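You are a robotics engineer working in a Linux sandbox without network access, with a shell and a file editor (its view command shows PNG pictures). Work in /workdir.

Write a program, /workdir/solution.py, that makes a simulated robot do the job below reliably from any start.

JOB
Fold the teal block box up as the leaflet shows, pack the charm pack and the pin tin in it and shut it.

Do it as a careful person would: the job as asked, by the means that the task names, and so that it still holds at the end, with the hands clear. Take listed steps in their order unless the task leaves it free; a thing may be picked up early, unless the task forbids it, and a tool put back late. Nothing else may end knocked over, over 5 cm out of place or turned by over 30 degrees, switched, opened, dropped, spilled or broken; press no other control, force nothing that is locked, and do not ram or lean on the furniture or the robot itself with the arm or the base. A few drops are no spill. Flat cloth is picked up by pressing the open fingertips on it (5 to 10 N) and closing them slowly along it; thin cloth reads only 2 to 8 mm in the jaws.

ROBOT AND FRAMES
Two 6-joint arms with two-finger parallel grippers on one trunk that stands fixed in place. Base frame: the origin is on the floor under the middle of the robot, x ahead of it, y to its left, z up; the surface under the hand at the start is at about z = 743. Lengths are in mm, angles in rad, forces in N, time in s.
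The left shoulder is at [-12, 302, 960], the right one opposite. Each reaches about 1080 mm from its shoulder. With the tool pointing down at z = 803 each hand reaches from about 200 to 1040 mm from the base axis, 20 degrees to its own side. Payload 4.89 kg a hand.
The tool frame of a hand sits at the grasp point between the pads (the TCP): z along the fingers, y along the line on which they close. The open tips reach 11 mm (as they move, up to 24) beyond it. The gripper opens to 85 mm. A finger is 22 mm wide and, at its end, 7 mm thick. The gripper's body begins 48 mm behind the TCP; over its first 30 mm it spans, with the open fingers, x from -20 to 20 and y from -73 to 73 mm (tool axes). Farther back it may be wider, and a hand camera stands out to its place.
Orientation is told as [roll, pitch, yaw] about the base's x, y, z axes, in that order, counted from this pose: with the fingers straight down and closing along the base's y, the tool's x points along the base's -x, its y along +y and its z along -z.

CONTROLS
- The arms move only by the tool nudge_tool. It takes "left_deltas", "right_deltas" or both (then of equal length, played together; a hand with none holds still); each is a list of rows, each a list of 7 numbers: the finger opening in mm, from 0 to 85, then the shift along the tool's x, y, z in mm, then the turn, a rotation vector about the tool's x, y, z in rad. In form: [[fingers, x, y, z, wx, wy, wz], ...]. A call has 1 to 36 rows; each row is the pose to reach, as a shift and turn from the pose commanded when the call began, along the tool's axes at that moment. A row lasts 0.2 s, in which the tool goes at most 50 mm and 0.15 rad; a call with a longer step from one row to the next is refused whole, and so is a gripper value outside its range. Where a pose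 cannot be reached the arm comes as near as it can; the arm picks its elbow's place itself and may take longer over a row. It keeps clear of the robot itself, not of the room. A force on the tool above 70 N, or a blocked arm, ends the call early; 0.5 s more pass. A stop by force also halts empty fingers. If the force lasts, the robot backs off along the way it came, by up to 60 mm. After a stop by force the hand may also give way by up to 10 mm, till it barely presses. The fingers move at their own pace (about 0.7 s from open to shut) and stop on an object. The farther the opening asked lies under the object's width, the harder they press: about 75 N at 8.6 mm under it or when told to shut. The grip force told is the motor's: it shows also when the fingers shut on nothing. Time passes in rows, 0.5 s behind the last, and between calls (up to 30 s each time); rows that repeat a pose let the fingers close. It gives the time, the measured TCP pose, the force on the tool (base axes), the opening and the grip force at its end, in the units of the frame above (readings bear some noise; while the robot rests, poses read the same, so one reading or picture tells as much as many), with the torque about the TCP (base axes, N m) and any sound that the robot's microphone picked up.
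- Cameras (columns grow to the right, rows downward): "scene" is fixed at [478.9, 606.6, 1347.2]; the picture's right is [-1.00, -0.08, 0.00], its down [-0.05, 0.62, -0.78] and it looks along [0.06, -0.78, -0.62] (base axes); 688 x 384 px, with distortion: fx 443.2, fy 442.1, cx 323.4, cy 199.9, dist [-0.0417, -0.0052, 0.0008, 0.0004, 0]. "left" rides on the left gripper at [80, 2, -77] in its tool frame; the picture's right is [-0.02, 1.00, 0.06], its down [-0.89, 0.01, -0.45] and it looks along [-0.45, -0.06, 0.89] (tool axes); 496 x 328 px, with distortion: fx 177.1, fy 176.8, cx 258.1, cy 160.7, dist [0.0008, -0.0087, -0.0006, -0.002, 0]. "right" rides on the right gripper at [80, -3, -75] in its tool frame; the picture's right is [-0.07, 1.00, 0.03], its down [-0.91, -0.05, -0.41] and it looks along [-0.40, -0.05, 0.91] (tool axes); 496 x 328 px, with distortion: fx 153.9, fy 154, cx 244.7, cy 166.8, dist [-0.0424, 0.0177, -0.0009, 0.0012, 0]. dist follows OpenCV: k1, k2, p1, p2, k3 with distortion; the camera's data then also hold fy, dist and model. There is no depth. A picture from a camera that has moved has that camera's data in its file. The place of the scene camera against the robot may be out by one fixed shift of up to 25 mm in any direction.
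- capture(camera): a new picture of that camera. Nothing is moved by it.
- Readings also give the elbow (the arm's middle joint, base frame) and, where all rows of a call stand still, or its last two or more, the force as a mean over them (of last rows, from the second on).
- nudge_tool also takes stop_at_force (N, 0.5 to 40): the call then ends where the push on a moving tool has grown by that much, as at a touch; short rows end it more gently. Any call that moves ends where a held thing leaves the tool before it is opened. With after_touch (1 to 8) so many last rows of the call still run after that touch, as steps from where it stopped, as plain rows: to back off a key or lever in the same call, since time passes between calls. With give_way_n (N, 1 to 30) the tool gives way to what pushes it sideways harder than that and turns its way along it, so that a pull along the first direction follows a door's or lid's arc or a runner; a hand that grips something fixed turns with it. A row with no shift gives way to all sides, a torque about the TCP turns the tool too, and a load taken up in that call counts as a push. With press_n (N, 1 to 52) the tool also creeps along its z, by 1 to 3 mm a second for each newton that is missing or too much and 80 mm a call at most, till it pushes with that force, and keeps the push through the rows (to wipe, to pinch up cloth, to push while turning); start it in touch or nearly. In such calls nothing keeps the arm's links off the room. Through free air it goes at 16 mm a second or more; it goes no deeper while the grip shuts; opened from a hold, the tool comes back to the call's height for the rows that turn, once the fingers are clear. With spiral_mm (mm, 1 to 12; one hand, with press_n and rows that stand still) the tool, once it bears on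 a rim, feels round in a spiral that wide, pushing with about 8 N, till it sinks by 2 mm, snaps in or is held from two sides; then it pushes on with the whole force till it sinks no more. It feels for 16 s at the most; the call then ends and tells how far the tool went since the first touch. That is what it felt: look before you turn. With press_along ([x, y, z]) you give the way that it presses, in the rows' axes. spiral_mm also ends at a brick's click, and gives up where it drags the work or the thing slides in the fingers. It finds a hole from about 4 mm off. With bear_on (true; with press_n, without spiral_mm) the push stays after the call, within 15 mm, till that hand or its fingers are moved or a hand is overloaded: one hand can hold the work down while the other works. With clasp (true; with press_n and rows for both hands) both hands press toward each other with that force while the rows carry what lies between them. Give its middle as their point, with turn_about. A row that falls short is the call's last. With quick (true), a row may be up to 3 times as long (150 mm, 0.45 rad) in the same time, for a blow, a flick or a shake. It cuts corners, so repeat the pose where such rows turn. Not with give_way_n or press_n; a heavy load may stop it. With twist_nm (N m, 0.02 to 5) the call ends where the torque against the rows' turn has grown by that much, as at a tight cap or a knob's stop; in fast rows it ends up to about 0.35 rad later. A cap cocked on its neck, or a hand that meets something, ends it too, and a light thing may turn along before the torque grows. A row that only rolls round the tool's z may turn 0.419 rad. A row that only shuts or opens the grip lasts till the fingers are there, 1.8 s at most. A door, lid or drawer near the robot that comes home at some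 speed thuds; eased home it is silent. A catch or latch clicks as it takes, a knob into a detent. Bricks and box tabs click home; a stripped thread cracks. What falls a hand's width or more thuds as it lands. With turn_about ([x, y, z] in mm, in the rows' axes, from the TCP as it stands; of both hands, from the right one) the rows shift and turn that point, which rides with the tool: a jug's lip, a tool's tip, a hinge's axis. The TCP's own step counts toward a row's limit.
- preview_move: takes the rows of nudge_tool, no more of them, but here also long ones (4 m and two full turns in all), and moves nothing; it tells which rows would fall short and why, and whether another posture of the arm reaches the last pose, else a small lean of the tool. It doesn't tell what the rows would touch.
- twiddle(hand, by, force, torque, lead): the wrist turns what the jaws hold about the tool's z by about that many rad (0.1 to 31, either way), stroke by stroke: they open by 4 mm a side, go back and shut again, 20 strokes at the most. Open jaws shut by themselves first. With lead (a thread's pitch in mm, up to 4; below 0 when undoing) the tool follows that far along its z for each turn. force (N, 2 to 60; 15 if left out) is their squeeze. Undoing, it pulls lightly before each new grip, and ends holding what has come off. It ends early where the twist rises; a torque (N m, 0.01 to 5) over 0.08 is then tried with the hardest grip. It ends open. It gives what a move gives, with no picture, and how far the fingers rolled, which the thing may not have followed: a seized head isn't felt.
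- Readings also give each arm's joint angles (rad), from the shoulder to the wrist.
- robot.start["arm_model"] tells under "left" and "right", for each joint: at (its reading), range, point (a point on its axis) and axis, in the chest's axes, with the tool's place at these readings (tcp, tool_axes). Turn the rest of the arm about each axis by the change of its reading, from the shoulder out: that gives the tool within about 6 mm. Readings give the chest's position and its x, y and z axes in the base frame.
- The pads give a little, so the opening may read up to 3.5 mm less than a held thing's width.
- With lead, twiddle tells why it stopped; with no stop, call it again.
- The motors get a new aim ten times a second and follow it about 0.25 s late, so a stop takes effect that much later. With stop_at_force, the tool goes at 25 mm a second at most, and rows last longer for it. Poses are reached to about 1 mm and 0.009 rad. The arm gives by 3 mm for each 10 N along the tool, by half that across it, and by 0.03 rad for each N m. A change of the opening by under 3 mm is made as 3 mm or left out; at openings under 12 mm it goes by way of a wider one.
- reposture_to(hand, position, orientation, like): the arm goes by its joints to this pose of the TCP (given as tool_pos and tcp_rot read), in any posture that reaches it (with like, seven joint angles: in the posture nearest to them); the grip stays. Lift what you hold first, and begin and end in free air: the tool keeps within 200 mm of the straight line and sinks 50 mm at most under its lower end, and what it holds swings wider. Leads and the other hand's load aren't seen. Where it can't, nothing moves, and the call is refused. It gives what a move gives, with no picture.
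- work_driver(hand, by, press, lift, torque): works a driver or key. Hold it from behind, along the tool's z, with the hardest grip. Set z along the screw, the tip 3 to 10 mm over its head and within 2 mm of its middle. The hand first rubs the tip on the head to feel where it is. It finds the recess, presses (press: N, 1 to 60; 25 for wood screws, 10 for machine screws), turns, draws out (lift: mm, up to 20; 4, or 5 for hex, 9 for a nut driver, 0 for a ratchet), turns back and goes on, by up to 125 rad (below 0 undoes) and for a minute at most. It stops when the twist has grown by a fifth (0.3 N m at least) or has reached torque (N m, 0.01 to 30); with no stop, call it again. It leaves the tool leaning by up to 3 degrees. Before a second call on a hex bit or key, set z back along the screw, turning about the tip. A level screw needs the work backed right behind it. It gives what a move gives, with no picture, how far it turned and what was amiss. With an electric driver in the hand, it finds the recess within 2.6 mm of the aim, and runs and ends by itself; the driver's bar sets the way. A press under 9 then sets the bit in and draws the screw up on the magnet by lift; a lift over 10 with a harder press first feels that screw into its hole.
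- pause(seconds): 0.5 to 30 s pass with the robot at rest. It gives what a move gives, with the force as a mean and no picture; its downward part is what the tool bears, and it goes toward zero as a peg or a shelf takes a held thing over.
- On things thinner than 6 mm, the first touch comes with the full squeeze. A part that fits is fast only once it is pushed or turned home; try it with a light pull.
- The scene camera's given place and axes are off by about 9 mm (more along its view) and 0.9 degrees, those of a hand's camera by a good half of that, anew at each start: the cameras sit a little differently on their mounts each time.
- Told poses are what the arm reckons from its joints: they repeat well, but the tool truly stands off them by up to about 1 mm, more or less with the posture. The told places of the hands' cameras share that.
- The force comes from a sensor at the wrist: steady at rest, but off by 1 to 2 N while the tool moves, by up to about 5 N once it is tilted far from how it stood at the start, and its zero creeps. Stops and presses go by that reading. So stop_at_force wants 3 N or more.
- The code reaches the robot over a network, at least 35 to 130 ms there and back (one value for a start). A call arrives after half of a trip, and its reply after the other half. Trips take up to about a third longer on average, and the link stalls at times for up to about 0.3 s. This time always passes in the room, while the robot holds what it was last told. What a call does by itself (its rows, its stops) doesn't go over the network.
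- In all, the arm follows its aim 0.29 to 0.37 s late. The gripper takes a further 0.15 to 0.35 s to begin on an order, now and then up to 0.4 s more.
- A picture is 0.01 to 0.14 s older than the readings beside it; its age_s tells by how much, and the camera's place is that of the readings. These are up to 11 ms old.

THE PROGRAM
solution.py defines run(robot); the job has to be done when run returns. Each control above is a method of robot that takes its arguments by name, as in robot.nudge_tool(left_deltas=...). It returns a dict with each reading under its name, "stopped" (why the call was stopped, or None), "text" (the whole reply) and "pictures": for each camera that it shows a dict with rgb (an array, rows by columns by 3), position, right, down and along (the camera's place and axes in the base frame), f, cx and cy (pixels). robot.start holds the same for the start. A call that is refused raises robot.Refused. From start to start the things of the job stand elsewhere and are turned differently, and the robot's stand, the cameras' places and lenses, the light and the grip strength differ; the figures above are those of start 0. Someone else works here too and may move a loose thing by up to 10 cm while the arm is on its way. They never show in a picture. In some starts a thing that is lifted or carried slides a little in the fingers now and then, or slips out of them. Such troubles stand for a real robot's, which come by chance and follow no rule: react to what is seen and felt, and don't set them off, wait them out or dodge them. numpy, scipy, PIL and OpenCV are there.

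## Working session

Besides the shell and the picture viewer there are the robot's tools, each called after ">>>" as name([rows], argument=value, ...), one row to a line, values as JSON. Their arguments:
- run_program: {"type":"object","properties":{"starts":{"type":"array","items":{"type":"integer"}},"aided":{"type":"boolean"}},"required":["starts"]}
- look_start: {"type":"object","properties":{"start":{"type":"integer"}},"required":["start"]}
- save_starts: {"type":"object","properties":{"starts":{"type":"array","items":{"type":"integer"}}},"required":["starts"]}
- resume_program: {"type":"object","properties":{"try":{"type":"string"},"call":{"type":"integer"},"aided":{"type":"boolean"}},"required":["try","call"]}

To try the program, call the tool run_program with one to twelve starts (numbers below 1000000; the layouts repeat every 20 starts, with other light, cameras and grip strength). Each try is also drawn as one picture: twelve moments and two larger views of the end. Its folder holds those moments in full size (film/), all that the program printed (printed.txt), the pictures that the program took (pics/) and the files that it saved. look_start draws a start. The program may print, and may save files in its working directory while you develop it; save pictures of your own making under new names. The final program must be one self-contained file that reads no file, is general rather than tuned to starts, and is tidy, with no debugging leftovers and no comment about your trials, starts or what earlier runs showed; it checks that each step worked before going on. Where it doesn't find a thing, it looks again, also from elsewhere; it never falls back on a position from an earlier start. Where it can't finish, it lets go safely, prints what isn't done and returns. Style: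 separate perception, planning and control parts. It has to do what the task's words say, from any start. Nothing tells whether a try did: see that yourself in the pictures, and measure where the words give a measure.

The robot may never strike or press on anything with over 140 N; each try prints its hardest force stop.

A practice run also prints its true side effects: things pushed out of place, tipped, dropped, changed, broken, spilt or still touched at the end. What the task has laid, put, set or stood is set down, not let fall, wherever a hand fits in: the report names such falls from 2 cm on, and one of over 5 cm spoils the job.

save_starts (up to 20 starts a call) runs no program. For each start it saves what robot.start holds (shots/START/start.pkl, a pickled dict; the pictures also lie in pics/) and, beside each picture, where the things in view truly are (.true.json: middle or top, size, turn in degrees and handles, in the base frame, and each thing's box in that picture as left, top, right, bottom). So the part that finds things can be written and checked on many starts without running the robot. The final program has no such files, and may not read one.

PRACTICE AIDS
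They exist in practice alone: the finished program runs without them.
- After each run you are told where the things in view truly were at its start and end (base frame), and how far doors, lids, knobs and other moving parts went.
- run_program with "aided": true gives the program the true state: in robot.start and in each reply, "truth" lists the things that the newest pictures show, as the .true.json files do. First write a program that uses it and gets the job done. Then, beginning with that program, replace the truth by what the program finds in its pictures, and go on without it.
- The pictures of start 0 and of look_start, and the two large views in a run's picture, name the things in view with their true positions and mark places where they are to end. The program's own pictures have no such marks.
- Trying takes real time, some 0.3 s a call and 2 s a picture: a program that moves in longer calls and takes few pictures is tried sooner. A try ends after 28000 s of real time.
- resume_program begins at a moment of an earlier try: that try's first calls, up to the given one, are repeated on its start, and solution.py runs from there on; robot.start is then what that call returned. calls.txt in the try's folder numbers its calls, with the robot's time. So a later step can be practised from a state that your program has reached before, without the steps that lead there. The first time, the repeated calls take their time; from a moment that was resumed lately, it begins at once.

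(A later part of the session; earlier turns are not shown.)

>>> run_program(starts=[300,301,302,303,304,305,306,307,308,312,316,318], aided=true)

```text
start 300: the program ran to its end; ended at 556 s after 380 calls; force stops 0; side effects: none; picture: runs/060_start300/film.png
truly, at the start (base frame, mm): teal block box middle [526.0, -116.0, 753.0], turned 12.0 degrees; charm pack middle [606.0, -469.0, 762.0], turned 94.0 degrees; teal block box inside top [526.0, -115.0, 755.0], turned 12.0 degrees; pin tin middle [431.0, -453.0, 764.0], turned 31.0 degrees; teal block box back wall middle [503.0, -5.0, 753.0], turned to -0.0 degrees (shut 90.0, open 0.0); teal block box right side middle [632.0, -94.0, 753.0], turned to -0.0 degrees (shut 90.0, open 0.0); purple-edged project board middle [527.0, -112.0, 747.0], turned -97.0 degrees; teal block box right back ear middle [608.0, 16.0, 753.0], turned to 0.0 degrees (shut 90.0, open 0.0); teal block box left side middle [420.0, -139.0, 753.0], turned to 0.0 degrees (shut 90.0, open 0.0); teal block box left back ear middle [397.0, -29.0, 753.0], turned to 0.0 degrees (shut 90.0, open 0.0); teal block box front wall middle [550.0, -227.0, 753.0], turned to -0.0 degrees (shut 90.0, open 0.0); teal block box right front ear middle [655.0, -204.0, 753.0], turned to -0.0 degrees (shut 90.0, open 0.0); teal block box lid middle [480.0, 100.0, 753.0], turned to -0.0 degrees (shut 90.0, open 0.0); teal block box right lid wing middle [575.0, 124.0, 753.0], turned to 0.0 degrees (shut 90.0, open 0.0); teal block box wall top middle [556.0, -256.0, 753.0], turned to -0.0 degrees (shut 90.0, open 0.0); teal block box left front ear middle [444.0, -249.0, 753.0], turned to -0.0 degrees (shut 90.0, open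 0.0)
truly, at the end (base frame, mm): teal block box wall top middle [544.0, -201.0, 806.0], turned to 92.6 degrees (shut 90.0, open 0.0); teal block box back wall middle [513.0, -33.0, 780.0], turned to 87.8 degrees (shut 90.0, open 0.0); teal block box front wall middle [545.0, -204.0, 780.0], turned to 89.5 degrees (shut 90.0, open 0.0); teal block box inner wall middle [543.0, -197.0, 780.0], turned to 86.7 degrees (shut 90.0, open 0.0); teal block box lid flap middle [543.0, -193.0, 778.0], turned to 85.2 degrees (shut 90.0, open 0.0); teal block box lid middle [528.0, -112.0, 803.0], turned to 94.5 degrees (shut 90.0, open 0.0); teal block box left side middle [449.0, -134.0, 780.0], turned to 89.7 degrees (shut 90.0, open 0.0); teal block box left lid wing middle [454.0, -128.0, 782.0], turned to 96.0 degrees (shut 90.0, open 0.0); teal block box right side middle [609.0, -104.0, 780.0], turned to 89.7 degrees (shut 90.0, open 0.0); purple-edged project board middle [529.0, -113.0, 747.0], turned -97.0 degrees; block box leaflet middle [862.0, -128.0, 875.0], turned -100.0 degrees
truly, parts that move: teal block box back wall turns from 90 (shut) to 0 (open) degrees: -0 at the start, -0.7 to 90.5 on the way, 87.8 at the end; teal block box right side turns from 90 (shut) to 0 (open) degrees: -0 at the start, -0 to 161.9 on the way, 89.7 at the end; teal block box right back ear turns from 90 (shut) to 0 (open) degrees: 0 at the start, -78.9 to 167.2 on the way, 90 at the end; teal block box left side turns from 90 (shut) to 0 (open) degrees: 0 at the start, 0 to 162.2 on the way, 89.7 at the end; teal block box left back ear turns from 90 (shut) to 0 (open) degrees: 0 at the start, -78.8 to 167 on the way, 89.5 at the end; teal block box front wall turns from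 90 (shut) to 0 (open) degrees: -0 at the start, -0 to 90.5 on the way, 89.5 at the end; teal block box right front ear turns from 90 (shut) to 0 (open) degrees: -0 at the start, -78.9 to 167.6 on the way, 89.6 at the end; teal block box lid turns from 90 (shut) to 0 (open) degrees: -0 at the start, -0.1 to 94.6 on the way, 94.5 at the end
ALL DONE
t=556 calls=380 real=804

start 301: the program ran to its end; ended at 566 s after 370 calls; force stops 0; side effects: none; picture: runs/060_start301/film.png
truly, at the start (base frame, mm): teal block box middle [586.0, -56.0, 751.0], turned 7.0 degrees; charm pack middle [749.0, -337.0, 761.0], turned 18.0 degrees; teal block box inside top [586.0, -54.0, 753.0], turned 7.0 degrees; pin tin middle [605.0, -345.0, 761.0], turned -138.0 degrees; teal block box back wall middle [572.0, 57.0, 751.0], turned to -0.0 degrees (shut 90.0, open 0.0); teal block box left back ear middle [465.0, 43.0, 751.0], turned to 0.0 degrees (shut 90.0, open 0.0); purple-edged project board middle [636.0, 2.0, 745.0], turned -86.0 degrees; teal block box right back ear middle [680.0, 69.0, 751.0], turned to 0.0 degrees (shut 90.0, open 0.0); teal block box lid middle [560.0, 164.0, 751.0], turned to 0.0 degrees (shut 90.0, open 0.0); teal block box left side middle [479.0, -68.0, 751.0], turned to -0.0 degrees (shut 90.0, open 0.0); teal block box left lid wing middle [462.0, 156.0, 751.0], turned to 0.0 degrees (shut 90.0, open 0.0); teal block box right side middle [693.0, -43.0, 751.0], turned to -0.0 degrees (shut 90.0, open 0.0); teal block box right lid wing middle [656.0, 179.0, 751.0], turned to 0.0 degrees (shut 90.0, open 0.0); teal block box front wall middle [599.0, -168.0, 751.0], turned to -0.0 degrees (shut 90.0, open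 0.0); teal block box left front ear middle [492.0, -180.0, 751.0], turned to -0.0 degrees (shut 90.0, open 0.0); teal block box lid flap middle [547.0, 267.0, 751.0], turned to 0.0 degrees (shut 90.0, open 0.0)
truly, at the end (base frame, mm): teal block box middle [587.0, -70.0, 751.0], turned 5.0 degrees; teal block box wall top middle [594.0, -154.0, 804.0], turned to 93.2 degrees (shut 90.0, open 0.0); teal block box front wall middle [594.0, -157.0, 778.0], turned to 89.5 degrees (shut 90.0, open 0.0); teal block box left front ear middle [541.0, -158.0, 778.0], turned to 89.6 degrees (shut 90.0, open 0.0); teal block box inner wall middle [593.0, -150.0, 778.0], turned to 86.3 degrees (shut 90.0, open 0.0); teal block box back wall middle [579.0, 17.0, 778.0], turned to 87.8 degrees (shut 90.0, open 0.0); teal block box lid flap middle [593.0, -145.0, 776.0], turned to 84.9 degrees (shut 90.0, open 0.0); teal block box left back ear middle [528.0, 9.0, 778.0], turned to 89.5 degrees (shut 90.0, open 0.0); teal block box lid middle [586.0, -63.0, 801.0], turned to 94.5 degrees (shut 90.0, open 0.0); purple-edged project board middle [639.0, 1.0, 745.0], turned -86.0 degrees; teal block box left lid wing middle [512.0, -72.0, 781.0], turned to 96.6 degrees (shut 90.0, open 0.0); teal block box left side middle [505.0, -77.0, 778.0], turned to 89.7 degrees (shut 90.0, open 0.0); teal block box right side middle [668.0, -63.0, 778.0], turned to 89.7 degrees (shut 90.0, open 0.0); block box leaflet middle [945.0, 18.0, 874.0], turned -87.0 degrees
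truly, parts that move: teal block box back wall turns from 90 (shut) to 0 (open) degrees: -0 at the start, -0.7 to 90.5 on the way, 87.8 at the end; teal block box left back ear turns from 90 (shut) to 0 (open) degrees: 0 at the start, -78.9 to 169 on the way, 89.5 at the end; teal block box right back ear turns from 90 (shut) to 0 (open) degrees: 0 at the start, -78.9 to 169.2 on the way, 91.3 at the end; teal block box lid turns from 90 (shut) to 0 (open) degrees: 0 at the start, -0.2 to 94.6 on the way, 94.5 at the end; teal block box left side turns from 90 (shut) to 0 (open) degrees: -0 at the start, -0 to 162 on the way, 89.7 at the end; teal block box left lid wing turns from 90 (shut) to 0 (open) degrees: 0 at the start, -0.1 to 172 on the way, 96.6 at the end; teal block box right side turns from 90 (shut) to 0 (open) degrees: -0 at the start, -0 to 161.8 on the way, 89.7 at the end; teal block box right lid wing turns from 90 (shut) to 0 (open) degrees: 0 at the start, 0 to 172 on the way, 96.8 at the end
ALL DONE
t=566 calls=370 real=786

start 302: the program ran to its end; ended at 547 s after 360 calls; force stops 0; side effects: none; picture: runs/060_start302/film.png
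truly, at the start (base frame, mm): teal block box middle [627.0, 39.0, 746.0], turned 6.0 degrees; charm pack middle [602.0, -243.0, 754.0], turned -57.0 degrees; teal block box inside top [627.0, 41.0, 748.0], turned 6.0 degrees; pin tin middle [761.0, -264.0, 756.0], turned 27.0 degrees; teal block box left back ear middle [507.0, 139.0, 746.0], turned to 0.0 degrees (shut 90.0, open 0.0); teal block box back wall middle [614.0, 152.0, 746.0], turned to -0.0 degrees (shut 90.0, open 0.0); teal block box left lid wing middle [505.0, 252.0, 746.0], turned to 0.0 degrees (shut 90.0, open 0.0); teal block box left side middle [520.0, 27.0, 746.0], turned to -0.0 degrees (shut 90.0, open 0.0); teal block box lid middle [602.0, 259.0, 746.0], turned to 0.0 degrees (shut 90.0, open 0.0); purple-edged project board middle [629.0, 41.0, 740.0], turned -85.0 degrees; teal block box right back ear middle [722.0, 163.0, 746.0], turned to 0.0 degrees (shut 90.0, open 0.0); teal block box right lid wing middle [699.0, 274.0, 746.0], turned to 0.0 degrees (shut 90.0, open 0.0); teal block box right side middle [735.0, 52.0, 746.0], turned to -0.0 degrees (shut 90.0, open 0.0); teal block box lid flap middle [591.0, 362.0, 746.0], turned to 0.0 degrees (shut 90.0, open 0.0); teal block box left front ear middle [532.0, -84.0, 746.0], turned to -0.0 degrees (shut 90.0, open 0.0); teal block box front wall middle [640.0, -73.0, 746.0], turned to -0.0 degrees (shut 90.0, open 0.0)
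truly, at the end (base frame, mm): teal block box middle [624.0, 40.0, 746.0], turned 7.0 degrees; teal block box wall top middle [633.0, -43.0, 799.0], turned to 88.8 degrees (shut 90.0, open 0.0); teal block box front wall middle [634.0, -47.0, 773.0], turned to 89.5 degrees (shut 90.0, open 0.0); teal block box back wall middle [613.0, 127.0, 773.0], turned to 87.9 degrees (shut 90.0, open 0.0); teal block box left front ear middle [581.0, -49.0, 773.0], turned to 89.6 degrees (shut 90.0, open 0.0); teal block box inner wall middle [633.0, -40.0, 773.0], turned to 90.4 degrees (shut 90.0, open 0.0); teal block box left back ear middle [562.0, 116.0, 773.0], turned to 89.5 degrees (shut 90.0, open 0.0); teal block box lid flap middle [632.0, -35.0, 770.0], turned to 85.4 degrees (shut 90.0, open 0.0); teal block box lid middle [623.0, 47.0, 796.0], turned to 94.4 degrees (shut 90.0, open 0.0); teal block box left lid wing middle [549.0, 35.0, 775.0], turned to 97.2 degrees (shut 90.0, open 0.0); teal block box left side middle [543.0, 30.0, 773.0], turned to 89.7 degrees (shut 90.0, open 0.0); teal block box right side middle [705.0, 49.0, 773.0], turned to 89.7 degrees (shut 90.0, open 0.0); purple-edged project board middle [632.0, 42.0, 740.0], turned -86.0 degrees; block box leaflet middle [921.0, 97.0, 868.0], turned -86.0 degrees
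truly, parts that move: teal block box left back ear turns from 90 (shut) to 0 (open) degrees: 0 at the start, -78.8 to 168.4 on the way, 89.5 at the end; teal block box back wall turns from 90 (shut) to 0 (open) degrees: -0 at the start, -0.5 to 90.5 on the way, 87.9 at the end; teal block box left lid wing turns from 90 (shut) to 0 (open) degrees: 0 at the start, 0 to 172 on the way, 97.2 at the end; teal block box left side turns from 90 (shut) to 0 (open) degrees: -0 at the start, -0 to 162.1 on the way, 89.7 at the end; teal block box lid turns from 90 (shut) to 0 (open) degrees: 0 at the start, -1.6 to 94.5 on the way, 94.4 at the end; teal block box right back ear turns from 90 (shut) to 0 (open) degrees: 0 at the start, -78.9 to 170.8 on the way, 91.3 at the end; teal block box right lid wing turns from 90 (shut) to 0 (open) degrees: 0 at the start, 0 to 172 on the way, 97.1 at the end; teal block box right side turns from 90 (shut) to 0 (open) degrees: -0 at the start, -0 to 161.6 on the way, 89.7 at the end
ALL DONE
t=547 calls=360 real=771

start 303: the program ran to its end; ended at 626 s after 431 calls; force stops 0; side effects: none; picture: runs/060_start303/film.png
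truly, at the start (base frame, mm): teal block box middle [669.0, 243.0, 752.0], turned 38.0 degrees; charm pack middle [778.0, -13.0, 760.0], turned -152.0 degrees; teal block box inside top [668.0, 244.0, 754.0], turned 38.0 degrees; pin tin middle [986.0, 73.0, 763.0], turned 17.0 degrees; teal block box back wall middle [600.0, 332.0, 752.0], turned to -0.0 degrees (shut 90.0, open 0.0); teal block box lid middle [533.0, 417.0, 752.0], turned to 0.0 degrees (shut 90.0, open 0.0); teal block box right back ear middle [685.0, 398.0, 752.0], turned to 0.0 degrees (shut 90.0, open 0.0); teal block box right lid wing middle [608.0, 480.0, 752.0], turned to 0.0 degrees (shut 90.0, open 0.0); teal block box left lid wing middle [454.0, 360.0, 752.0], turned to 0.0 degrees (shut 90.0, open 0.0); teal block box left back ear middle [515.0, 265.0, 752.0], turned to 0.0 degrees (shut 90.0, open 0.0); teal block box lid flap middle [470.0, 499.0, 752.0], turned to 0.0 degrees (shut 90.0, open 0.0); teal block box right side middle [755.0, 309.0, 752.0], turned to -0.0 degrees (shut 90.0, open 0.0); purple-edged project board middle [713.0, 241.0, 746.0], turned -54.0 degrees; teal block box left side middle [584.0, 176.0, 752.0], turned to -0.0 degrees (shut 90.0, open 0.0); teal block box left front ear middle [654.0, 87.0, 752.0], turned to -0.0 degrees (shut 90.0, open 0.0); teal block box front wall middle [739.0, 153.0, 752.0], turned to -0.0 degrees (shut 90.0, open 0.0)
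truly, at the end (base frame, mm): teal block box middle [677.0, 249.0, 752.0], turned 37.0 degrees; charm pack middle [779.0, -12.0, 760.0], turned -152.0 degrees; teal block box inside top [676.0, 251.0, 754.0], turned 37.0 degrees; pin tin middle [987.0, 73.0, 763.0], turned 17.0 degrees; teal block box wall top middle [727.0, 183.0, 805.0], turned to 93.5 degrees (shut 90.0, open 0.0); teal block box front wall middle [729.0, 180.0, 779.0], turned to 89.5 degrees (shut 90.0, open 0.0); teal block box inner wall middle [725.0, 186.0, 779.0], turned to 85.7 degrees (shut 90.0, open 0.0); purple-edged project board middle [715.0, 243.0, 746.0], turned -54.0 degrees; teal block box right side middle [742.0, 299.0, 779.0], turned to 89.9 degrees (shut 90.0, open 0.0); pattern binder middle [1336.0, 192.0, 889.0], turned -47.0 degrees; teal block box left side middle [612.0, 200.0, 779.0], turned to 89.9 degrees (shut 90.0, open 0.0); teal block box right back ear middle [667.0, 348.0, 779.0], turned to 88.2 degrees (shut 90.0, open 0.0); block box leaflet middle [916.0, 510.0, 875.0], turned -57.0 degrees
truly, parts that move: teal block box back wall turns from 90 (shut) to 0 (open) degrees: -0 at the start, -0.4 to 90.5 on the way, 6.6 at the end; teal block box lid turns from 90 (shut) to 0 (open) degrees: 0 at the start, -1.4 to 9.2 on the way, -0.9 at the end; teal block box right back ear turns from 90 (shut) to 0 (open) degrees: 0 at the start, -78.8 to 167.1 on the way, 88.2 at the end; teal block box right lid wing turns from 90 (shut) to 0 (open) degrees: 0 at the start, 0 to 172 on the way, 97.3 at the end; teal block box left lid wing turns from 90 (shut) to 0 (open) degrees: 0 at the start, 0 to 172 on the way, 97.4 at the end; teal block box left back ear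 turns from 90 (shut) to 0 (open) degrees: 0 at the start, -78.8 to 166.6 on the way, 87.9 at the end; teal block box lid flap turns from 90 (shut) to 0 (open) degrees: 0 at the start, 0 to 106.1 on the way, 54.4 at the end; teal block box right side turns from 90 (shut) to 0 (open) degrees: -0 at the start, -0 to 162 on the way, 89.9 at the end
step 12 failed: the pin tin keeps moving
step 12 failed: the pin tin keeps moving
step 12 failed: the pin tin keeps moving
GAVE UP pack the first of the two items
t=626 calls=431 real=920

start 304: the program ran to its end; ended at 608 s after 382 calls; force stops 0; side effects: none; picture: runs/060_start304/film.png
truly, at the start (base frame, mm): teal block box middle [724.0, 28.0, 741.0], turned 10.0 degrees; charm pack middle [825.0, -290.0, 749.0], turned -15.0 degrees; teal block box inside top [724.0, 30.0, 742.0], turned 10.0 degrees; pin tin middle [859.0, -159.0, 752.0], turned 29.0 degrees; teal block box lid middle [684.0, 246.0, 741.0], turned to 0.0 degrees (shut 90.0, open 0.0); teal block box left lid wing middle [588.0, 232.0, 741.0], turned to 0.0 degrees (shut 90.0, open 0.0); teal block box back wall middle [704.0, 140.0, 741.0], turned to -0.0 degrees (shut 90.0, open 0.0); teal block box right lid wing middle [780.0, 267.0, 741.0], turned to 0.0 degrees (shut 90.0, open 0.0); teal block box left back ear middle [598.0, 119.0, 741.0], turned to 0.0 degrees (shut 90.0, open 0.0); teal block box lid flap middle [666.0, 347.0, 741.0], turned to 0.0 degrees (shut 90.0, open 0.0); teal block box right back ear middle [810.0, 158.0, 741.0], turned to 0.0 degrees (shut 90.0, open 0.0); teal block box left front ear middle [638.0, -102.0, 741.0], turned to -0.0 degrees (shut 90.0, open 0.0); teal block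 box inner wall middle [755.0, -142.0, 741.0], turned to -0.0 degrees (shut 90.0, open 0.0); purple-edged project board middle [721.0, 30.0, 735.0], turned -87.0 degrees; teal block box left side middle [618.0, 9.0, 741.0], turned to -0.0 degrees (shut 90.0, open 0.0); teal block box wall top middle [750.0, -113.0, 741.0], turned to -0.0 degrees (shut 90.0, open 0.0)
truly, at the end (base frame, mm): teal block box middle [723.0, 20.0, 741.0], turned 9.0 degrees; teal block box wall top middle [736.0, -62.0, 794.0], turned to 93.4 degrees (shut 90.0, open 0.0); teal block box left front ear middle [684.0, -70.0, 768.0], turned to 89.6 degrees (shut 90.0, open 0.0); teal block box back wall middle [710.0, 107.0, 768.0], turned to 87.8 degrees (shut 90.0, open 0.0); teal block box front wall middle [736.0, -66.0, 768.0], turned to 89.5 degrees (shut 90.0, open 0.0); teal block box inner wall middle [735.0, -59.0, 767.0], turned to 85.8 degrees (shut 90.0, open 0.0); teal block box lid flap middle [735.0, -54.0, 765.0], turned to 85.2 degrees (shut 90.0, open 0.0); teal block box left back ear middle [659.0, 95.0, 768.0], turned to 89.5 degrees (shut 90.0, open 0.0); teal block box lid middle [722.0, 27.0, 791.0], turned to 94.5 degrees (shut 90.0, open 0.0); teal block box left side middle [643.0, 8.0, 768.0], turned to 89.8 degrees (shut 90.0, open 0.0); teal block box left lid wing middle [649.0, 14.0, 770.0], turned to 97.1 degrees (shut 90.0, open 0.0); teal block box right side middle [804.0, 32.0, 768.0], turned to 89.8 degrees (shut 90.0, open 0.0); purple-edged project board middle [722.0, 31.0, 735.0], turned -87.0 degrees; block box leaflet middle [1047.0, -41.0, 863.0], turned -89.0 degrees
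truly, parts that move: teal block box lid turns from 90 (shut) to 0 (open) degrees: 0 at the start, -1.6 to 94.6 on the way, 94.5 at the end; teal block box left lid wing turns from 90 (shut) to 0 (open) degrees: 0 at the start, 0 to 172 on the way, 97.1 at the end; teal block box back wall turns from 90 (shut) to 0 (open) degrees: -0 at the start, -1.7 to 90.5 on the way, 87.8 at the end; teal block box right lid wing turns from 90 (shut) to 0 (open) degrees: 0 at the start, 0 to 172 on the way, 97.2 at the end; teal block box left back ear turns from 90 (shut) to 0 (open) degrees: 0 at the start, -78.9 to 167.9 on the way, 89.5 at the end; teal block box lid flap turns from 90 (shut) to 0 (open) degrees: 0 at the start, 0 to 109 on the way, 85.2 at the end; teal block box right back ear turns from 90 (shut) to 0 (open) degrees: 0 at the start, -78.9 to 168.3 on the way, 90 at the end; teal block box left front ear turns from 90 (shut) to 0 (open) degrees: -0 at the start, -78.8 to 168.3 on the way, 89.6 at the end
step 12 failed: stopped in row 6 (right hand): the held thing left the tool; the commanded pose is now the measured 
ALL DONE
t=608 calls=382 real=913

start 305: the program ran to its end; ended at 600 s after 401 calls; force stops 0; side effects: none; picture: runs/060_start305/film.png
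truly, at the start (base frame, mm): teal block box middle [739.0, -7.0, 753.0], turned 6.0 degrees; charm pack middle [753.0, -314.0, 761.0], turned 137.0 degrees; teal block box inside top [738.0, -6.0, 754.0], turned 6.0 degrees; pin tin middle [672.0, -267.0, 763.0], turned 172.0 degrees; teal block box left back ear middle [620.0, 94.0, 753.0], turned to 0.0 degrees (shut 90.0, open 0.0); teal block box left lid wing middle [619.0, 206.0, 753.0], turned to 0.0 degrees (shut 90.0, open 0.0); teal block box left side middle [631.0, -18.0, 753.0], turned to -0.0 degrees (shut 90.0, open 0.0); teal block box back wall middle [727.0, 105.0, 753.0], turned to -0.0 degrees (shut 90.0, open 0.0); teal block box lid middle [716.0, 213.0, 753.0], turned to 0.0 degrees (shut 90.0, open 0.0); purple-edged project board middle [736.0, -5.0, 747.0], turned -85.0 degrees; teal block box left front ear middle [642.0, -130.0, 753.0], turned to -0.0 degrees (shut 90.0, open 0.0); teal block box lid flap middle [706.0, 316.0, 753.0], turned to 0.0 degrees (shut 90.0, open 0.0); teal block box right back ear middle [835.0, 116.0, 753.0], turned to 0.0 degrees (shut 90.0, open 0.0); teal block box right lid wing middle [813.0, 226.0, 753.0], turned to 0.0 degrees (shut 90.0, open 0.0); teal block box front wall middle [750.0, -120.0, 753.0], turned to -0.0 degrees (shut 90.0, open 0.0); teal block box inner wall middle [756.0, -179.0, 753.0], turned to -0.0 degrees (shut 90.0, open 0.0)
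truly, at the end (base frame, mm): teal block box wall top middle [754.0, -111.0, 806.0], turned to 88.3 degrees (shut 90.0, open 0.0); teal block box left back ear middle [723.0, 62.0, 779.0], turned to 89.5 degrees (shut 90.0, open 0.0); teal block box front wall middle [753.0, -114.0, 779.0], turned to 89.5 degrees (shut 90.0, open 0.0); teal block box back wall middle [776.0, 59.0, 779.0], turned to 87.8 degrees (shut 90.0, open 0.0); teal block box inner wall middle [754.0, -107.0, 780.0], turned to 90.9 degrees (shut 90.0, open 0.0); teal block box lid flap middle [755.0, -102.0, 777.0], turned to 85.3 degrees (shut 90.0, open 0.0); teal block box lid middle [765.0, -21.0, 802.0], turned to 94.5 degrees (shut 90.0, open 0.0); teal block box left lid wing middle [691.0, -14.0, 782.0], turned to 96.9 degrees (shut 90.0, open 0.0); teal block box left side middle [683.0, -17.0, 779.0], turned to 89.7 degrees (shut 90.0, open 0.0); purple-edged project board middle [738.0, -5.0, 747.0], turned -85.0 degrees; teal block box right side middle [845.0, -38.0, 779.0], turned to 89.7 degrees (shut 90.0, open 0.0); block box leaflet middle [1084.0, 14.0, 875.0], turned -97.0 degrees
truly, parts that move: teal block box left back ear turns from 90 (shut) to 0 (open) degrees: 0 at the start, -78.8 to 167.2 on the way, 89.5 at the end; teal block box left lid wing turns from 90 (shut) to 0 (open) degrees: 0 at the start, 0 to 172 on the way, 96.9 at the end; teal block box left side turns from 90 (shut) to 0 (open) degrees: -0 at the start, -0 to 162.1 on the way, 89.7 at the end; teal block box back wall turns from 90 (shut) to 0 (open) degrees: -0 at the start, -1.3 to 90.5 on the way, 87.8 at the end; teal block box lid turns from 90 (shut) to 0 (open) degrees: 0 at the start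, -1.6 to 94.6 on the way, 94.5 at the end; teal block box left front ear turns from 90 (shut) to 0 (open) degrees: -0 at the start, -78.8 to 167.4 on the way, 89.6 at the end; teal block box lid flap turns from 90 (shut) to 0 (open) degrees: 0 at the start, 0 to 108.2 on the way, 85.3 at the end; teal block box right back ear turns from 90 (shut) to 0 (open) degrees: 0 at the start, -78.9 to 166.5 on the way, 90 at the end
step 7 failed: the tabs do not click home
ALL DONE
t=600 calls=401 real=858

start 306: the program ran to its end; ended at 586 s after 367 calls; force stops 0; side effects: none; picture: runs/060_start306/film.png
truly, at the start (base frame, mm): teal block box middle [692.0, 136.0, 759.0], turned 41.0 degrees; charm pack middle [902.0, -16.0, 768.0], turned 112.0 degrees; teal block box inside top [691.0, 137.0, 760.0], turned 41.0 degrees; pin tin middle [987.0, -62.0, 770.0], turned -91.0 degrees; teal block box lid middle [548.0, 303.0, 759.0], turned to 0.0 degrees (shut 90.0, open 0.0); teal block box back wall middle [618.0, 221.0, 759.0], turned to -0.0 degrees (shut 90.0, open 0.0); teal block box right lid wing middle [619.0, 370.0, 759.0], turned to 0.0 degrees (shut 90.0, open 0.0); teal block box right back ear middle [700.0, 292.0, 759.0], turned to 0.0 degrees (shut 90.0, open 0.0); teal block box left lid wing middle [471.0, 242.0, 759.0], turned to 0.0 degrees (shut 90.0, open 0.0); teal block box left back ear middle [537.0, 150.0, 759.0], turned to 0.0 degrees (shut 90.0, open 0.0); teal block box lid flap middle [480.0, 381.0, 759.0], turned to -0.0 degrees (shut 90.0, open 0.0); teal block box right side middle [774.0, 207.0, 759.0], turned to -0.0 degrees (shut 90.0, open 0.0); teal block box left side middle [611.0, 65.0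, 759.0], turned to -0.0 degrees (shut 90.0, open 0.0); purple-edged project board middle [784.0, 117.0, 753.0], turned -51.0 degrees; teal block box front wall middle [766.0, 50.0, 759.0], turned to -0.0 degrees (shut 90.0, open 0.0); teal block box left front ear middle [684.0, -20.0, 759.0], turned to -0.0 degrees (shut 90.0, open 0.0)
truly, at the end (base frame, mm): teal block box middle [694.0, 124.0, 759.0], turned 41.0 degrees; teal block box inside top [693.0, 126.0, 760.0], turned 41.0 degrees; teal block box wall top middle [748.0, 61.0, 812.0], turned to 93.3 degrees (shut 90.0, open 0.0); teal block box front wall middle [750.0, 58.0, 786.0], turned to 89.5 degrees (shut 90.0, open 0.0); teal block box back wall middle [637.0, 191.0, 786.0], turned to 87.8 degrees (shut 90.0, open 0.0); teal block box left front ear middle [708.0, 27.0, 786.0], turned to 89.6 degrees (shut 90.0, open 0.0); teal block box inner wall middle [746.0, 64.0, 785.0], turned to 85.9 degrees (shut 90.0, open 0.0); teal block box left back ear middle [600.0, 154.0, 786.0], turned to 89.5 degrees (shut 90.0, open 0.0); teal block box lid flap middle [743.0, 67.0, 783.0], turned to 85.2 degrees (shut 90.0, open 0.0); teal block box lid middle [689.0, 130.0, 809.0], turned to 94.5 degrees (shut 90.0, open 0.0); purple-edged project board middle [781.0, 115.0, 753.0], turned -50.0 degrees; teal block box left side middle [632.0, 71.0, 786.0], turned to 89.8 degrees (shut 90.0, open 0.0); teal block box left lid wing middle [634.0, 79.0, 788.0], turned to 96.5 degrees (shut 90.0, open 0.0); teal block box right side middle [756.0, 177.0, 786.0], turned to 89.8 degrees (shut 90.0, open 0.0)
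truly, parts that move: teal block box lid turns from 90 (shut) to 0 (open) degrees: 0 at the start, -1.7 to 94.6 on the way, 94.5 at the end; teal block box back wall turns from 90 (shut) to 0 (open) degrees: -0 at the start, -1.2 to 90.5 on the way, 87.8 at the end; teal block box right lid wing turns from 90 (shut) to 0 (open) degrees: 0 at the start, 0 to 172 on the way, 96.7 at the end; teal block box right back ear turns from 90 (shut) to 0 (open) degrees: 0 at the start, -78.9 to 169.6 on the way, 90 at the end; teal block box left lid wing turns from 90 (shut) to 0 (open) degrees: 0 at the start, 0 to 172 on the way, 96.5 at the end; teal block box left back ear turns from 90 (shut) to 0 (open) degrees: 0 at the start, -78.9 to 168.6 on the way, 89.5 at the end; teal block box lid flap turns from 90 (shut) to 0 (open) degrees: -0 at the start, -0.8 to 107.2 on the way, 85.2 at the end; teal block box right side turns from 90 (shut) to 0 (open) degrees: -0 at the start, -0 to 161.8 on the way, 89.8 at the end
ALL DONE
t=585 calls=367 real=856

start 307: the program ran to its end; ended at 603 s after 396 calls; force stops 0; side effects: none; picture: runs/060_start307/film.png
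truly, at the start (base frame, mm): teal block box middle [703.0, 215.0, 745.0], turned 55.0 degrees; charm pack middle [824.0, -142.0, 754.0], turned -31.0 degrees; teal block box inside top [702.0, 216.0, 746.0], turned 55.0 degrees; pin tin middle [969.0, 2.0, 756.0], turned 8.0 degrees; teal block box right lid wing middle [574.0, 423.0, 745.0], turned to 0.0 degrees (shut 90.0, open 0.0); teal block box lid middle [521.0, 341.0, 745.0], turned to 0.0 degrees (shut 90.0, open 0.0); teal block box right back ear middle [672.0, 368.0, 745.0], turned to 0.0 degrees (shut 90.0, open 0.0); teal block box lid flap middle [437.0, 400.0, 745.0], turned to 0.0 degrees (shut 90.0, open 0.0); teal block box back wall middle [610.0, 279.0, 745.0], turned to -0.0 degrees (shut 90.0, open 0.0); teal block box left lid wing middle [463.0, 263.0, 745.0], turned to 0.0 degrees (shut 90.0, open 0.0); teal block box right side middle [765.0, 304.0, 745.0], turned to -0.0 degrees (shut 90.0, open 0.0); teal block box left back ear middle [549.0, 190.0, 745.0], turned to 0.0 degrees (shut 90.0, open 0.0); purple-edged project board middle [700.0, 218.0, 739.0], turned -51.0 degrees; teal block box left front ear middle [734.0, 62.0, 745.0], turned to -0.0 degrees (shut 90.0, open 0.0); teal block box left side middle [641.0, 126.0, 745.0], turned to -0.0 degrees (shut 90.0, open 0.0); teal block box right front ear middle [857.0, 239.0, 745.0], turned to -0.0 degrees (shut 90.0, open 0.0)
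truly, at the end (base frame, mm): teal block box inside top [717.0, 197.0, 746.0], turned 53.0 degrees; teal block box wall top middle [786.0, 146.0, 798.0], turned to 93.0 degrees (shut 90.0, open 0.0); teal block box back wall middle [648.0, 248.0, 771.0], turned to 87.8 degrees (shut 90.0, open 0.0); teal block box front wall middle [788.0, 144.0, 771.0], turned to 89.5 degrees (shut 90.0, open 0.0); teal block box inner wall middle [783.0, 148.0, 771.0], turned to 86.2 degrees (shut 90.0, open 0.0); teal block box lid flap middle [779.0, 151.0, 769.0], turned to 85.2 degrees (shut 90.0, open 0.0); teal block box lid middle [713.0, 200.0, 794.0], turned to 94.5 degrees (shut 90.0, open 0.0); teal block box left side middle [670.0, 130.0, 771.0], turned to 89.8 degrees (shut 90.0, open 0.0); teal block box left lid wing middle [671.0, 138.0, 774.0], turned to 96.6 degrees (shut 90.0, open 0.0); purple-edged project board middle [702.0, 218.0, 739.0], turned -52.0 degrees; teal block box right side middle [767.0, 261.0, 771.0], turned to 90.0 degrees (shut 90.0, open 0.0); block box leaflet middle [970.0, 429.0, 867.0], turned -46.0 degrees
truly, parts that move: teal block box right lid wing turns from 90 (shut) to 0 (open) degrees: 0 at the start, 0 to 172 on the way, 96.7 at the end; teal block box lid turns from 90 (shut) to 0 (open) degrees: 0 at the start, -1.7 to 94.6 on the way, 94.5 at the end; teal block box right back ear turns from 90 (shut) to 0 (open) degrees: 0 at the start, -78.9 to 167.3 on the way, 89.5 at the end; teal block box lid flap turns from 90 (shut) to 0 (open) degrees: 0 at the start, 0 to 113 on the way, 85.2 at the end; teal block box back wall turns from 90 (shut) to 0 (open) degrees: -0 at the start, -0.5 to 90.5 on the way, 87.8 at the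 end; teal block box left lid wing turns from 90 (shut) to 0 (open) degrees: 0 at the start, -0.1 to 172 on the way, 96.6 at the end; teal block box right side turns from 90 (shut) to 0 (open) degrees: -0 at the start, -0 to 162.1 on the way, 90 at the end; teal block box left back ear turns from 90 (shut) to 0 (open) degrees: 0 at the start, -78.9 to 168.7 on the way, 92.3 at the end
step 14 failed: the lid does not stay down
ALL DONE
t=603 calls=396 real=860

start 308: the program ran to its end; ended at 157 s after 121 calls; force stops 0; side effects: none; picture: runs/060_start308/film.png
truly, at the start (base frame, mm): teal block box middle [666.0, 201.0, 756.0], turned -165.0 degrees; charm pack middle [910.0, -82.0, 764.0], turned 135.0 degrees; teal block box inside top [666.0, 200.0, 757.0], turned -165.0 degrees; pin tin middle [915.0, -184.0, 763.0], turned -139.0 degrees; teal block box lid flap middle [751.0, -112.0, 756.0], turned to 0.0 degrees (shut 90.0, open 0.0); teal block box inner wall middle [620.0, 368.0, 756.0], turned to 0.0 degrees (shut 90.0, open 0.0); teal block box wall top middle [628.0, 340.0, 756.0], turned to 0.0 degrees (shut 90.0, open 0.0); teal block box front wall middle [636.0, 311.0, 756.0], turned to -0.0 degrees (shut 90.0, open 0.0); teal block box left front ear middle [740.0, 338.0, 756.0], turned to -0.0 degrees (shut 90.0, open 0.0); teal block box right front ear middle [532.0, 282.0, 756.0], turned to -0.0 degrees (shut 90.0, open 0.0); teal block box right lid wing middle [630.0, -41.0, 756.0], turned to 0.0 degrees (shut 90.0, open 0.0); teal block box lid middle [724.0, -12.0, 756.0], turned to 0.0 degrees (shut 90.0, open 0.0); teal block box left side middle [770.0, 230.0, 756.0], turned to -0.0 degrees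 (shut 90.0, open 0.0); teal block box right side middle [561.0, 173.0, 756.0], turned to -0.0 degrees (shut 90.0, open 0.0); teal block box left lid wing middle [819.0, 10.0, 756.0], turned to 0.0 degrees (shut 90.0, open 0.0); purple-edged project board middle [697.0, 138.0, 750.0], turned -57.0 degrees
truly, at the end (base frame, mm): teal block box middle [667.0, 202.0, 756.0], turned -165.0 degrees; charm pack middle [910.0, -82.0, 764.0], turned 135.0 degrees; teal block box inside top [667.0, 200.0, 757.0], turned -165.0 degrees; pin tin middle [916.0, -184.0, 763.0], turned -139.0 degrees; teal block box right side middle [588.0, 180.0, 783.0], turned to 88.0 degrees (shut 90.0, open 0.0); teal block box left back ear middle [740.0, 139.0, 784.0], turned to 95.7 degrees (shut 90.0, open 0.0); teal block box left side middle [747.0, 224.0, 783.0], turned to 87.6 degrees (shut 90.0, open 0.0); teal block box front wall middle [637.0, 311.0, 756.0], turned to 0.0 degrees (shut 90.0, open 0.0); teal block box right front ear middle [542.0, 278.0, 782.0], turned to -39.4 degrees (shut 90.0, open 0.0); purple-edged project board middle [697.0, 139.0, 750.0], turned -57.0 degrees; teal block box wall top middle [630.0, 340.0, 756.0], turned to -0.0 degrees (shut 90.0, open 0.0); teal block box left front ear middle [737.0, 331.0, 782.0], turned to -38.6 degrees (shut 90.0, open 0.0); teal block box back wall middle [697.0, 93.0, 756.0], turned to 0.0 degrees (shut 90.0, open 0.0); teal block box inner wall middle [622.0, 369.0, 756.0], turned to -0.0 degrees (shut 90.0, open 0.0); teal block box right back ear middle [597.0, 73.0, 782.0], turned to -39.4 degrees (shut 90.0, open 0.0); teal block box left lid wing middle [820.0, 11.0, 756.0], turned to 0.0 degrees (shut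 90.0, open 0.0)
truly, parts that move: teal block box lid flap turns from 90 (shut) to 0 (open) degrees: 0 at the start, 0 to 0 on the way, 0 at the end; teal block box inner wall turns from 90 (shut) to 0 (open) degrees: 0 at the start, 0 to 0 on the way, -0 at the end; teal block box wall top turns from 90 (shut) to 0 (open) degrees: 0 at the start, 0 to 0 on the way, -0 at the end; teal block box front wall turns from 90 (shut) to 0 (open) degrees: -0 at the start, -0 to -0 on the way, 0 at the end; teal block box left front ear turns from 90 (shut) to 0 (open) degrees: -0 at the start, -78.9 to -0 on the way, -38.6 at the end; teal block box right front ear turns from 90 (shut) to 0 (open) degrees: -0 at the start, -78.8 to -0 on the way, -39.4 at the end; teal block box right lid wing turns from 90 (shut) to 0 (open) degrees: 0 at the start, 0 to 0 on the way, 0 at the end; teal block box lid turns from 90 (shut) to 0 (open) degrees: 0 at the start, 0 to 0 on the way, -0 at the end
step 3 failed: the ear still stands out
step 3 failed: the ear still stands out
step 3 failed: the ear still stands out
GAVE UP fold in the left back ear
t=156 calls=121 real=229

start 312: the program ran to its end; ended at 546 s after 367 calls; force stops 0; side effects: none; picture: runs/060_start312/film.png
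truly, at the start (base frame, mm): teal block box middle [402.0, -70.0, 749.0], turned 8.0 degrees; charm pack middle [370.0, -352.0, 758.0], turned 82.0 degrees; teal block box inside top [402.0, -68.0, 751.0], turned 8.0 degrees; pin tin middle [563.0, -297.0, 760.0], turned -71.0 degrees; block box leaflet middle [751.0, -106.0, 871.0], turned -86.0 degrees; teal block box right back ear middle [493.0, 57.0, 749.0], turned to 0.0 degrees (shut 90.0, open 0.0); teal block box right side middle [509.0, -54.0, 749.0], turned to -0.0 degrees (shut 90.0, open 0.0); teal block box right lid wing middle [467.0, 167.0, 749.0], turned to 0.0 degrees (shut 90.0, open 0.0); teal block box inner wall middle [427.0, -240.0, 749.0], turned to 0.0 degrees (shut 90.0, open 0.0); teal block box wall top middle [423.0, -211.0, 749.0], turned to -0.0 degrees (shut 90.0, open 0.0); teal block box right front ear middle [525.0, -166.0, 749.0], turned to -0.0 degrees (shut 90.0, open 0.0); teal block box back wall middle [386.0, 42.0, 749.0], turned to -0.0 degrees (shut 90.0, open 0.0); teal block box front wall middle [419.0, -182.0, 749.0], turned to -0.0 degrees (shut 90.0, open 0.0); teal block box left front ear middle [312.0, -196.0, 749.0], turned to -0.0 degrees (shut 90.0, open 0.0); purple-edged project board middle [418.0, -104.0, 743.0], turned -87.0 degrees; teal block box lid middle [371.0, 149.0, 749.0], turned to 0.0 degrees (shut 90.0, open 0.0)
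truly, at the end (base frame, mm): teal block box middle [405.0, -72.0, 749.0], turned 7.0 degrees; teal block box wall top middle [415.0, -155.0, 802.0], turned to 93.5 degrees (shut 90.0, open 0.0); teal block box back wall middle [395.0, 15.0, 776.0], turned to 87.8 degrees (shut 90.0, open 0.0); teal block box front wall middle [416.0, -158.0, 776.0], turned to 89.5 degrees (shut 90.0, open 0.0); teal block box left front ear middle [363.0, -161.0, 776.0], turned to 89.6 degrees (shut 90.0, open 0.0); teal block box inner wall middle [415.0, -151.0, 776.0], turned to 85.7 degrees (shut 90.0, open 0.0); teal block box left back ear middle [343.0, 5.0, 776.0], turned to 89.5 degrees (shut 90.0, open 0.0); teal block box lid flap middle [414.0, -147.0, 773.0], turned to 85.2 degrees (shut 90.0, open 0.0); teal block box lid middle [404.0, -65.0, 799.0], turned to 94.5 degrees (shut 90.0, open 0.0); purple-edged project board middle [419.0, -104.0, 743.0], turned -87.0 degrees; teal block box left side middle [324.0, -82.0, 776.0], turned to 89.9 degrees (shut 90.0, open 0.0); teal block box left lid wing middle [331.0, -76.0, 778.0], turned to 96.8 degrees (shut 90.0, open 0.0); teal block box right side middle [486.0, -62.0, 776.0], turned to 89.7 degrees (shut 90.0, open 0.0); block box leaflet middle [751.0, -106.0, 871.0], turned -86.0 degrees
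truly, parts that move: teal block box right back ear turns from 90 (shut) to 0 (open) degrees: 0 at the start, -78.9 to 171.5 on the way, 89.5 at the end; teal block box right side turns from 90 (shut) to 0 (open) degrees: -0 at the start, -0 to 161.7 on the way, 89.7 at the end; teal block box right lid wing turns from 90 (shut) to 0 (open) degrees: 0 at the start, 0 to 172 on the way, 97 at the end; teal block box inner wall turns from 90 (shut) to 0 (open) degrees: 0 at the start, 0 to 110.3 on the way, 85.7 at the end; teal block box wall top turns from 90 (shut) to 0 (open) degrees: -0 at the start, -0 to 96.1 on the way, 93.5 at the end; teal block box right front ear turns from 90 (shut) to 0 (open) degrees: -0 at the start, -78.9 to 167.7 on the way, 89.6 at the end; teal block box back wall turns from 90 (shut) to 0 (open) degrees: -0 at the start, -0.4 to 90.6 on the way, 87.8 at the end; teal block box front wall turns from 90 (shut) to 0 (open) degrees: -0 at the start, -0 to 90.5 on the way, 89.5 at the end
ALL DONE
t=546 calls=367 real=815

start 316: the program ran to its end; ended at 603 s after 402 calls; force stops 0; side effects: none; picture: runs/060_start316/film.png
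truly, at the start (base frame, mm): teal block box middle [721.0, 154.0, 760.0], turned 53.0 degrees; charm pack middle [833.0, -107.0, 769.0], turned -121.0 degrees; teal block box inside top [720.0, 155.0, 762.0], turned 53.0 degrees; pin tin middle [889.0, -146.0, 771.0], turned 176.0 degrees; teal block box right back ear middle [697.0, 308.0, 760.0], turned to 0.0 degrees (shut 90.0, open 0.0); teal block box right lid wing middle [601.0, 368.0, 760.0], turned to 0.0 degrees (shut 90.0, open 0.0); teal block box back wall middle [631.0, 223.0, 760.0], turned to -0.0 degrees (shut 90.0, open 0.0); teal block box lid middle [545.0, 288.0, 760.0], turned to 0.0 degrees (shut 90.0, open 0.0); teal block box right side middle [786.0, 240.0, 760.0], turned to -0.0 degrees (shut 90.0, open 0.0); purple-edged project board middle [715.0, 153.0, 754.0], turned -53.0 degrees; teal block box lid flap middle [462.0, 350.0, 760.0], turned to 0.0 degrees (shut 90.0, open 0.0); block box leaflet middle [977.0, 363.0, 882.0], turned -57.0 degrees; teal block box left lid wing middle [483.0, 212.0, 760.0], turned to 0.0 degrees (shut 90.0, open 0.0); teal block box left back ear middle [566.0, 136.0, 760.0], turned to 0.0 degrees (shut 90.0, open 0.0); teal block box right front ear middle [876.0, 172.0, 760.0], turned to -0.0 degrees (shut 90.0, open 0.0); teal block box left side middle [656.0, 68.0, 760.0], turned to -0.0 degrees (shut 90.0, open 0.0)
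truly, at the end (base frame, mm): teal block box middle [716.0, 148.0, 760.0], turned 50.0 degrees; teal block box inside top [714.0, 149.0, 762.0], turned 50.0 degrees; teal block box wall top middle [780.0, 95.0, 813.0], turned to 92.4 degrees (shut 90.0, open 0.0); teal block box back wall middle [649.0, 204.0, 787.0], turned to 87.8 degrees (shut 90.0, open 0.0); teal block box front wall middle [782.0, 92.0, 787.0], turned to 89.5 degrees (shut 90.0, open 0.0); teal block box inner wall middle [777.0, 97.0, 787.0], turned to 86.9 degrees (shut 90.0, open 0.0); teal block box lid flap middle [773.0, 100.0, 786.0], turned to 85.8 degrees (shut 90.0, open 0.0); teal block box left back ear middle [618.0, 162.0, 787.0], turned to 89.5 degrees (shut 90.0, open 0.0); teal block box lid middle [710.0, 153.0, 811.0], turned to 94.0 degrees (shut 90.0, open 0.0); teal block box right lid wing middle [760.0, 208.0, 790.0], turned to 97.1 degrees (shut 90.0, open 0.0); teal block box left side middle [663.0, 86.0, 787.0], turned to 89.7 degrees (shut 90.0, open 0.0); teal block box left lid wing middle [665.0, 94.0, 790.0], turned to 97.2 degrees (shut 90.0, open 0.0); teal block box right side middle [768.0, 211.0, 787.0], turned to 89.7 degrees (shut 90.0, open 0.0); purple-edged project board middle [717.0, 153.0, 754.0], turned -53.0 degrees; block box leaflet middle [977.0, 363.0, 882.0], turned -57.0 degrees
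truly, parts that move: teal block box right back ear turns from 90 (shut) to 0 (open) degrees: 0 at the start, -78.9 to 167.1 on the way, 90.4 at the end; teal block box right lid wing turns from 90 (shut) to 0 (open) degrees: 0 at the start, 0 to 172 on the way, 97.1 at the end; teal block box back wall turns from 90 (shut) to 0 (open) degrees: -0 at the start, -0.2 to 90.5 on the way, 87.8 at the end; teal block box lid turns from 90 (shut) to 0 (open) degrees: 0 at the start, -0.1 to 94 on the way, 94 at the end; teal block box right side turns from 90 (shut) to 0 (open) degrees: -0 at the start, -0 to 161.9 on the way, 89.7 at the end; teal block box lid flap turns from 90 (shut) to 0 (open) degrees: 0 at the start, 0 to 108 on the way, 85.8 at the end; teal block box left lid wing turns from 90 (shut) to 0 (open) degrees: 0 at the start, 0 to 172 on the way, 97.2 at the end; teal block box left back ear turns from 90 (shut) to 0 (open) degrees: 0 at the start, -78.8 to 167 on the way, 89.5 at the end
step 6 failed: the ear still stands out
step 6 failed: the ear still stands out
ALL DONE
t=602 calls=402 real=915

start 318: the program ran to its end; ended at 555 s after 365 calls; force stops 0; side effects: none; picture: runs/060_start318/film.png
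truly, at the start (base frame, mm): teal block box middle [414.0, -5.0, 743.0], turned 4.0 degrees; charm pack middle [530.0, -295.0, 751.0], turned 136.0 degrees; teal block box inside top [414.0, -3.0, 744.0], turned 4.0 degrees; pin tin middle [433.0, -376.0, 754.0], turned 146.0 degrees; block box leaflet middle [724.0, -108.0, 865.0], turned -99.0 degrees; teal block box right side middle [522.0, 3.0, 743.0], turned to -0.0 degrees (shut 90.0, open 0.0); teal block box right back ear middle [514.0, 115.0, 743.0], turned to 0.0 degrees (shut 90.0, open 0.0); teal block box right front ear middle [530.0, -110.0, 743.0], turned to -0.0 degrees (shut 90.0, open 0.0); teal block box right lid wing middle [496.0, 226.0, 743.0], turned to 0.0 degrees (shut 90.0, open 0.0); purple-edged project board middle [413.0, -7.0, 737.0], turned -93.0 degrees; teal block box back wall middle [406.0, 108.0, 743.0], turned to -0.0 degrees (shut 90.0, open 0.0); teal block box front wall middle [422.0, -118.0, 743.0], turned to -0.0 degrees (shut 90.0, open 0.0); teal block box wall top middle [424.0, -148.0, 743.0], turned to -0.0 degrees (shut 90.0, open 0.0); teal block box lid middle [398.0, 216.0, 743.0], turned to 0.0 degrees (shut 90.0, open 0.0); teal block box inner wall middle [426.0, -177.0, 743.0], turned to -0.0 degrees (shut 90.0, open 0.0); teal block box left side middle [306.0, -12.0, 743.0], turned to -0.0 degrees (shut 90.0, open 0.0)
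truly, at the end (base frame, mm): teal block box middle [417.0, -6.0, 743.0], turned 3.0 degrees; teal block box wall top middle [422.0, -89.0, 796.0], turned to 89.5 degrees (shut 90.0, open 0.0); teal block box back wall middle [413.0, 81.0, 769.0], turned to 88.7 degrees (shut 90.0, open 0.0); teal block box left front ear middle [370.0, -92.0, 770.0], turned to 89.6 degrees (shut 90.0, open 0.0); teal block box front wall middle [422.0, -92.0, 769.0], turned to 89.5 degrees (shut 90.0, open 0.0); teal block box inner wall middle [422.0, -85.0, 770.0], turned to 89.7 degrees (shut 90.0, open 0.0); teal block box left back ear middle [361.0, 75.0, 770.0], turned to 89.5 degrees (shut 90.0, open 0.0); teal block box lid middle [417.0, 1.0, 792.0], turned to 93.6 degrees (shut 90.0, open 0.0); teal block box left lid wing middle [343.0, -6.0, 772.0], turned to 97.1 degrees (shut 90.0, open 0.0); teal block box left side middle [336.0, -10.0, 769.0], turned to 89.6 degrees (shut 90.0, open 0.0); teal block box right side middle [499.0, -1.0, 769.0], turned to 89.6 degrees (shut 90.0, open 0.0); purple-edged project board middle [415.0, -7.0, 737.0], turned -93.0 degrees; block box leaflet middle [724.0, -108.0, 865.0], turned -99.0 degrees
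truly, parts that move: teal block box right side turns from 90 (shut) to 0 (open) degrees: -0 at the start, -0 to 161.8 on the way, 89.6 at the end; teal block box right back ear turns from 90 (shut) to 0 (open) degrees: 0 at the start, -78.9 to 168.1 on the way, 90 at the end; teal block box right front ear turns from 90 (shut) to 0 (open) degrees: -0 at the start, -78.9 to 166.6 on the way, 89.6 at the end; teal block box right lid wing turns from 90 (shut) to 0 (open) degrees: 0 at the start, 0 to 172 on the way, 97.1 at the end; teal block box back wall turns from 90 (shut) to 0 (open) degrees: -0 at the start, -1 to 90.5 on the way, 88.7 at the end; teal block box front wall turns from 90 (shut) to 0 (open) degrees: -0 at the start, -0 to 90.5 on the way, 89.5 at the end; teal block box wall top turns from 90 (shut) to 0 (open) degrees: -0 at the start, -0 to 93.4 on the way, 89.5 at the end; teal block box lid turns from 90 (shut) to 0 (open) degrees: 0 at the start, -1.6 to 93.6 on the way, 93.6 at the end
ALL DONE
t=555 calls=365 real=777
```

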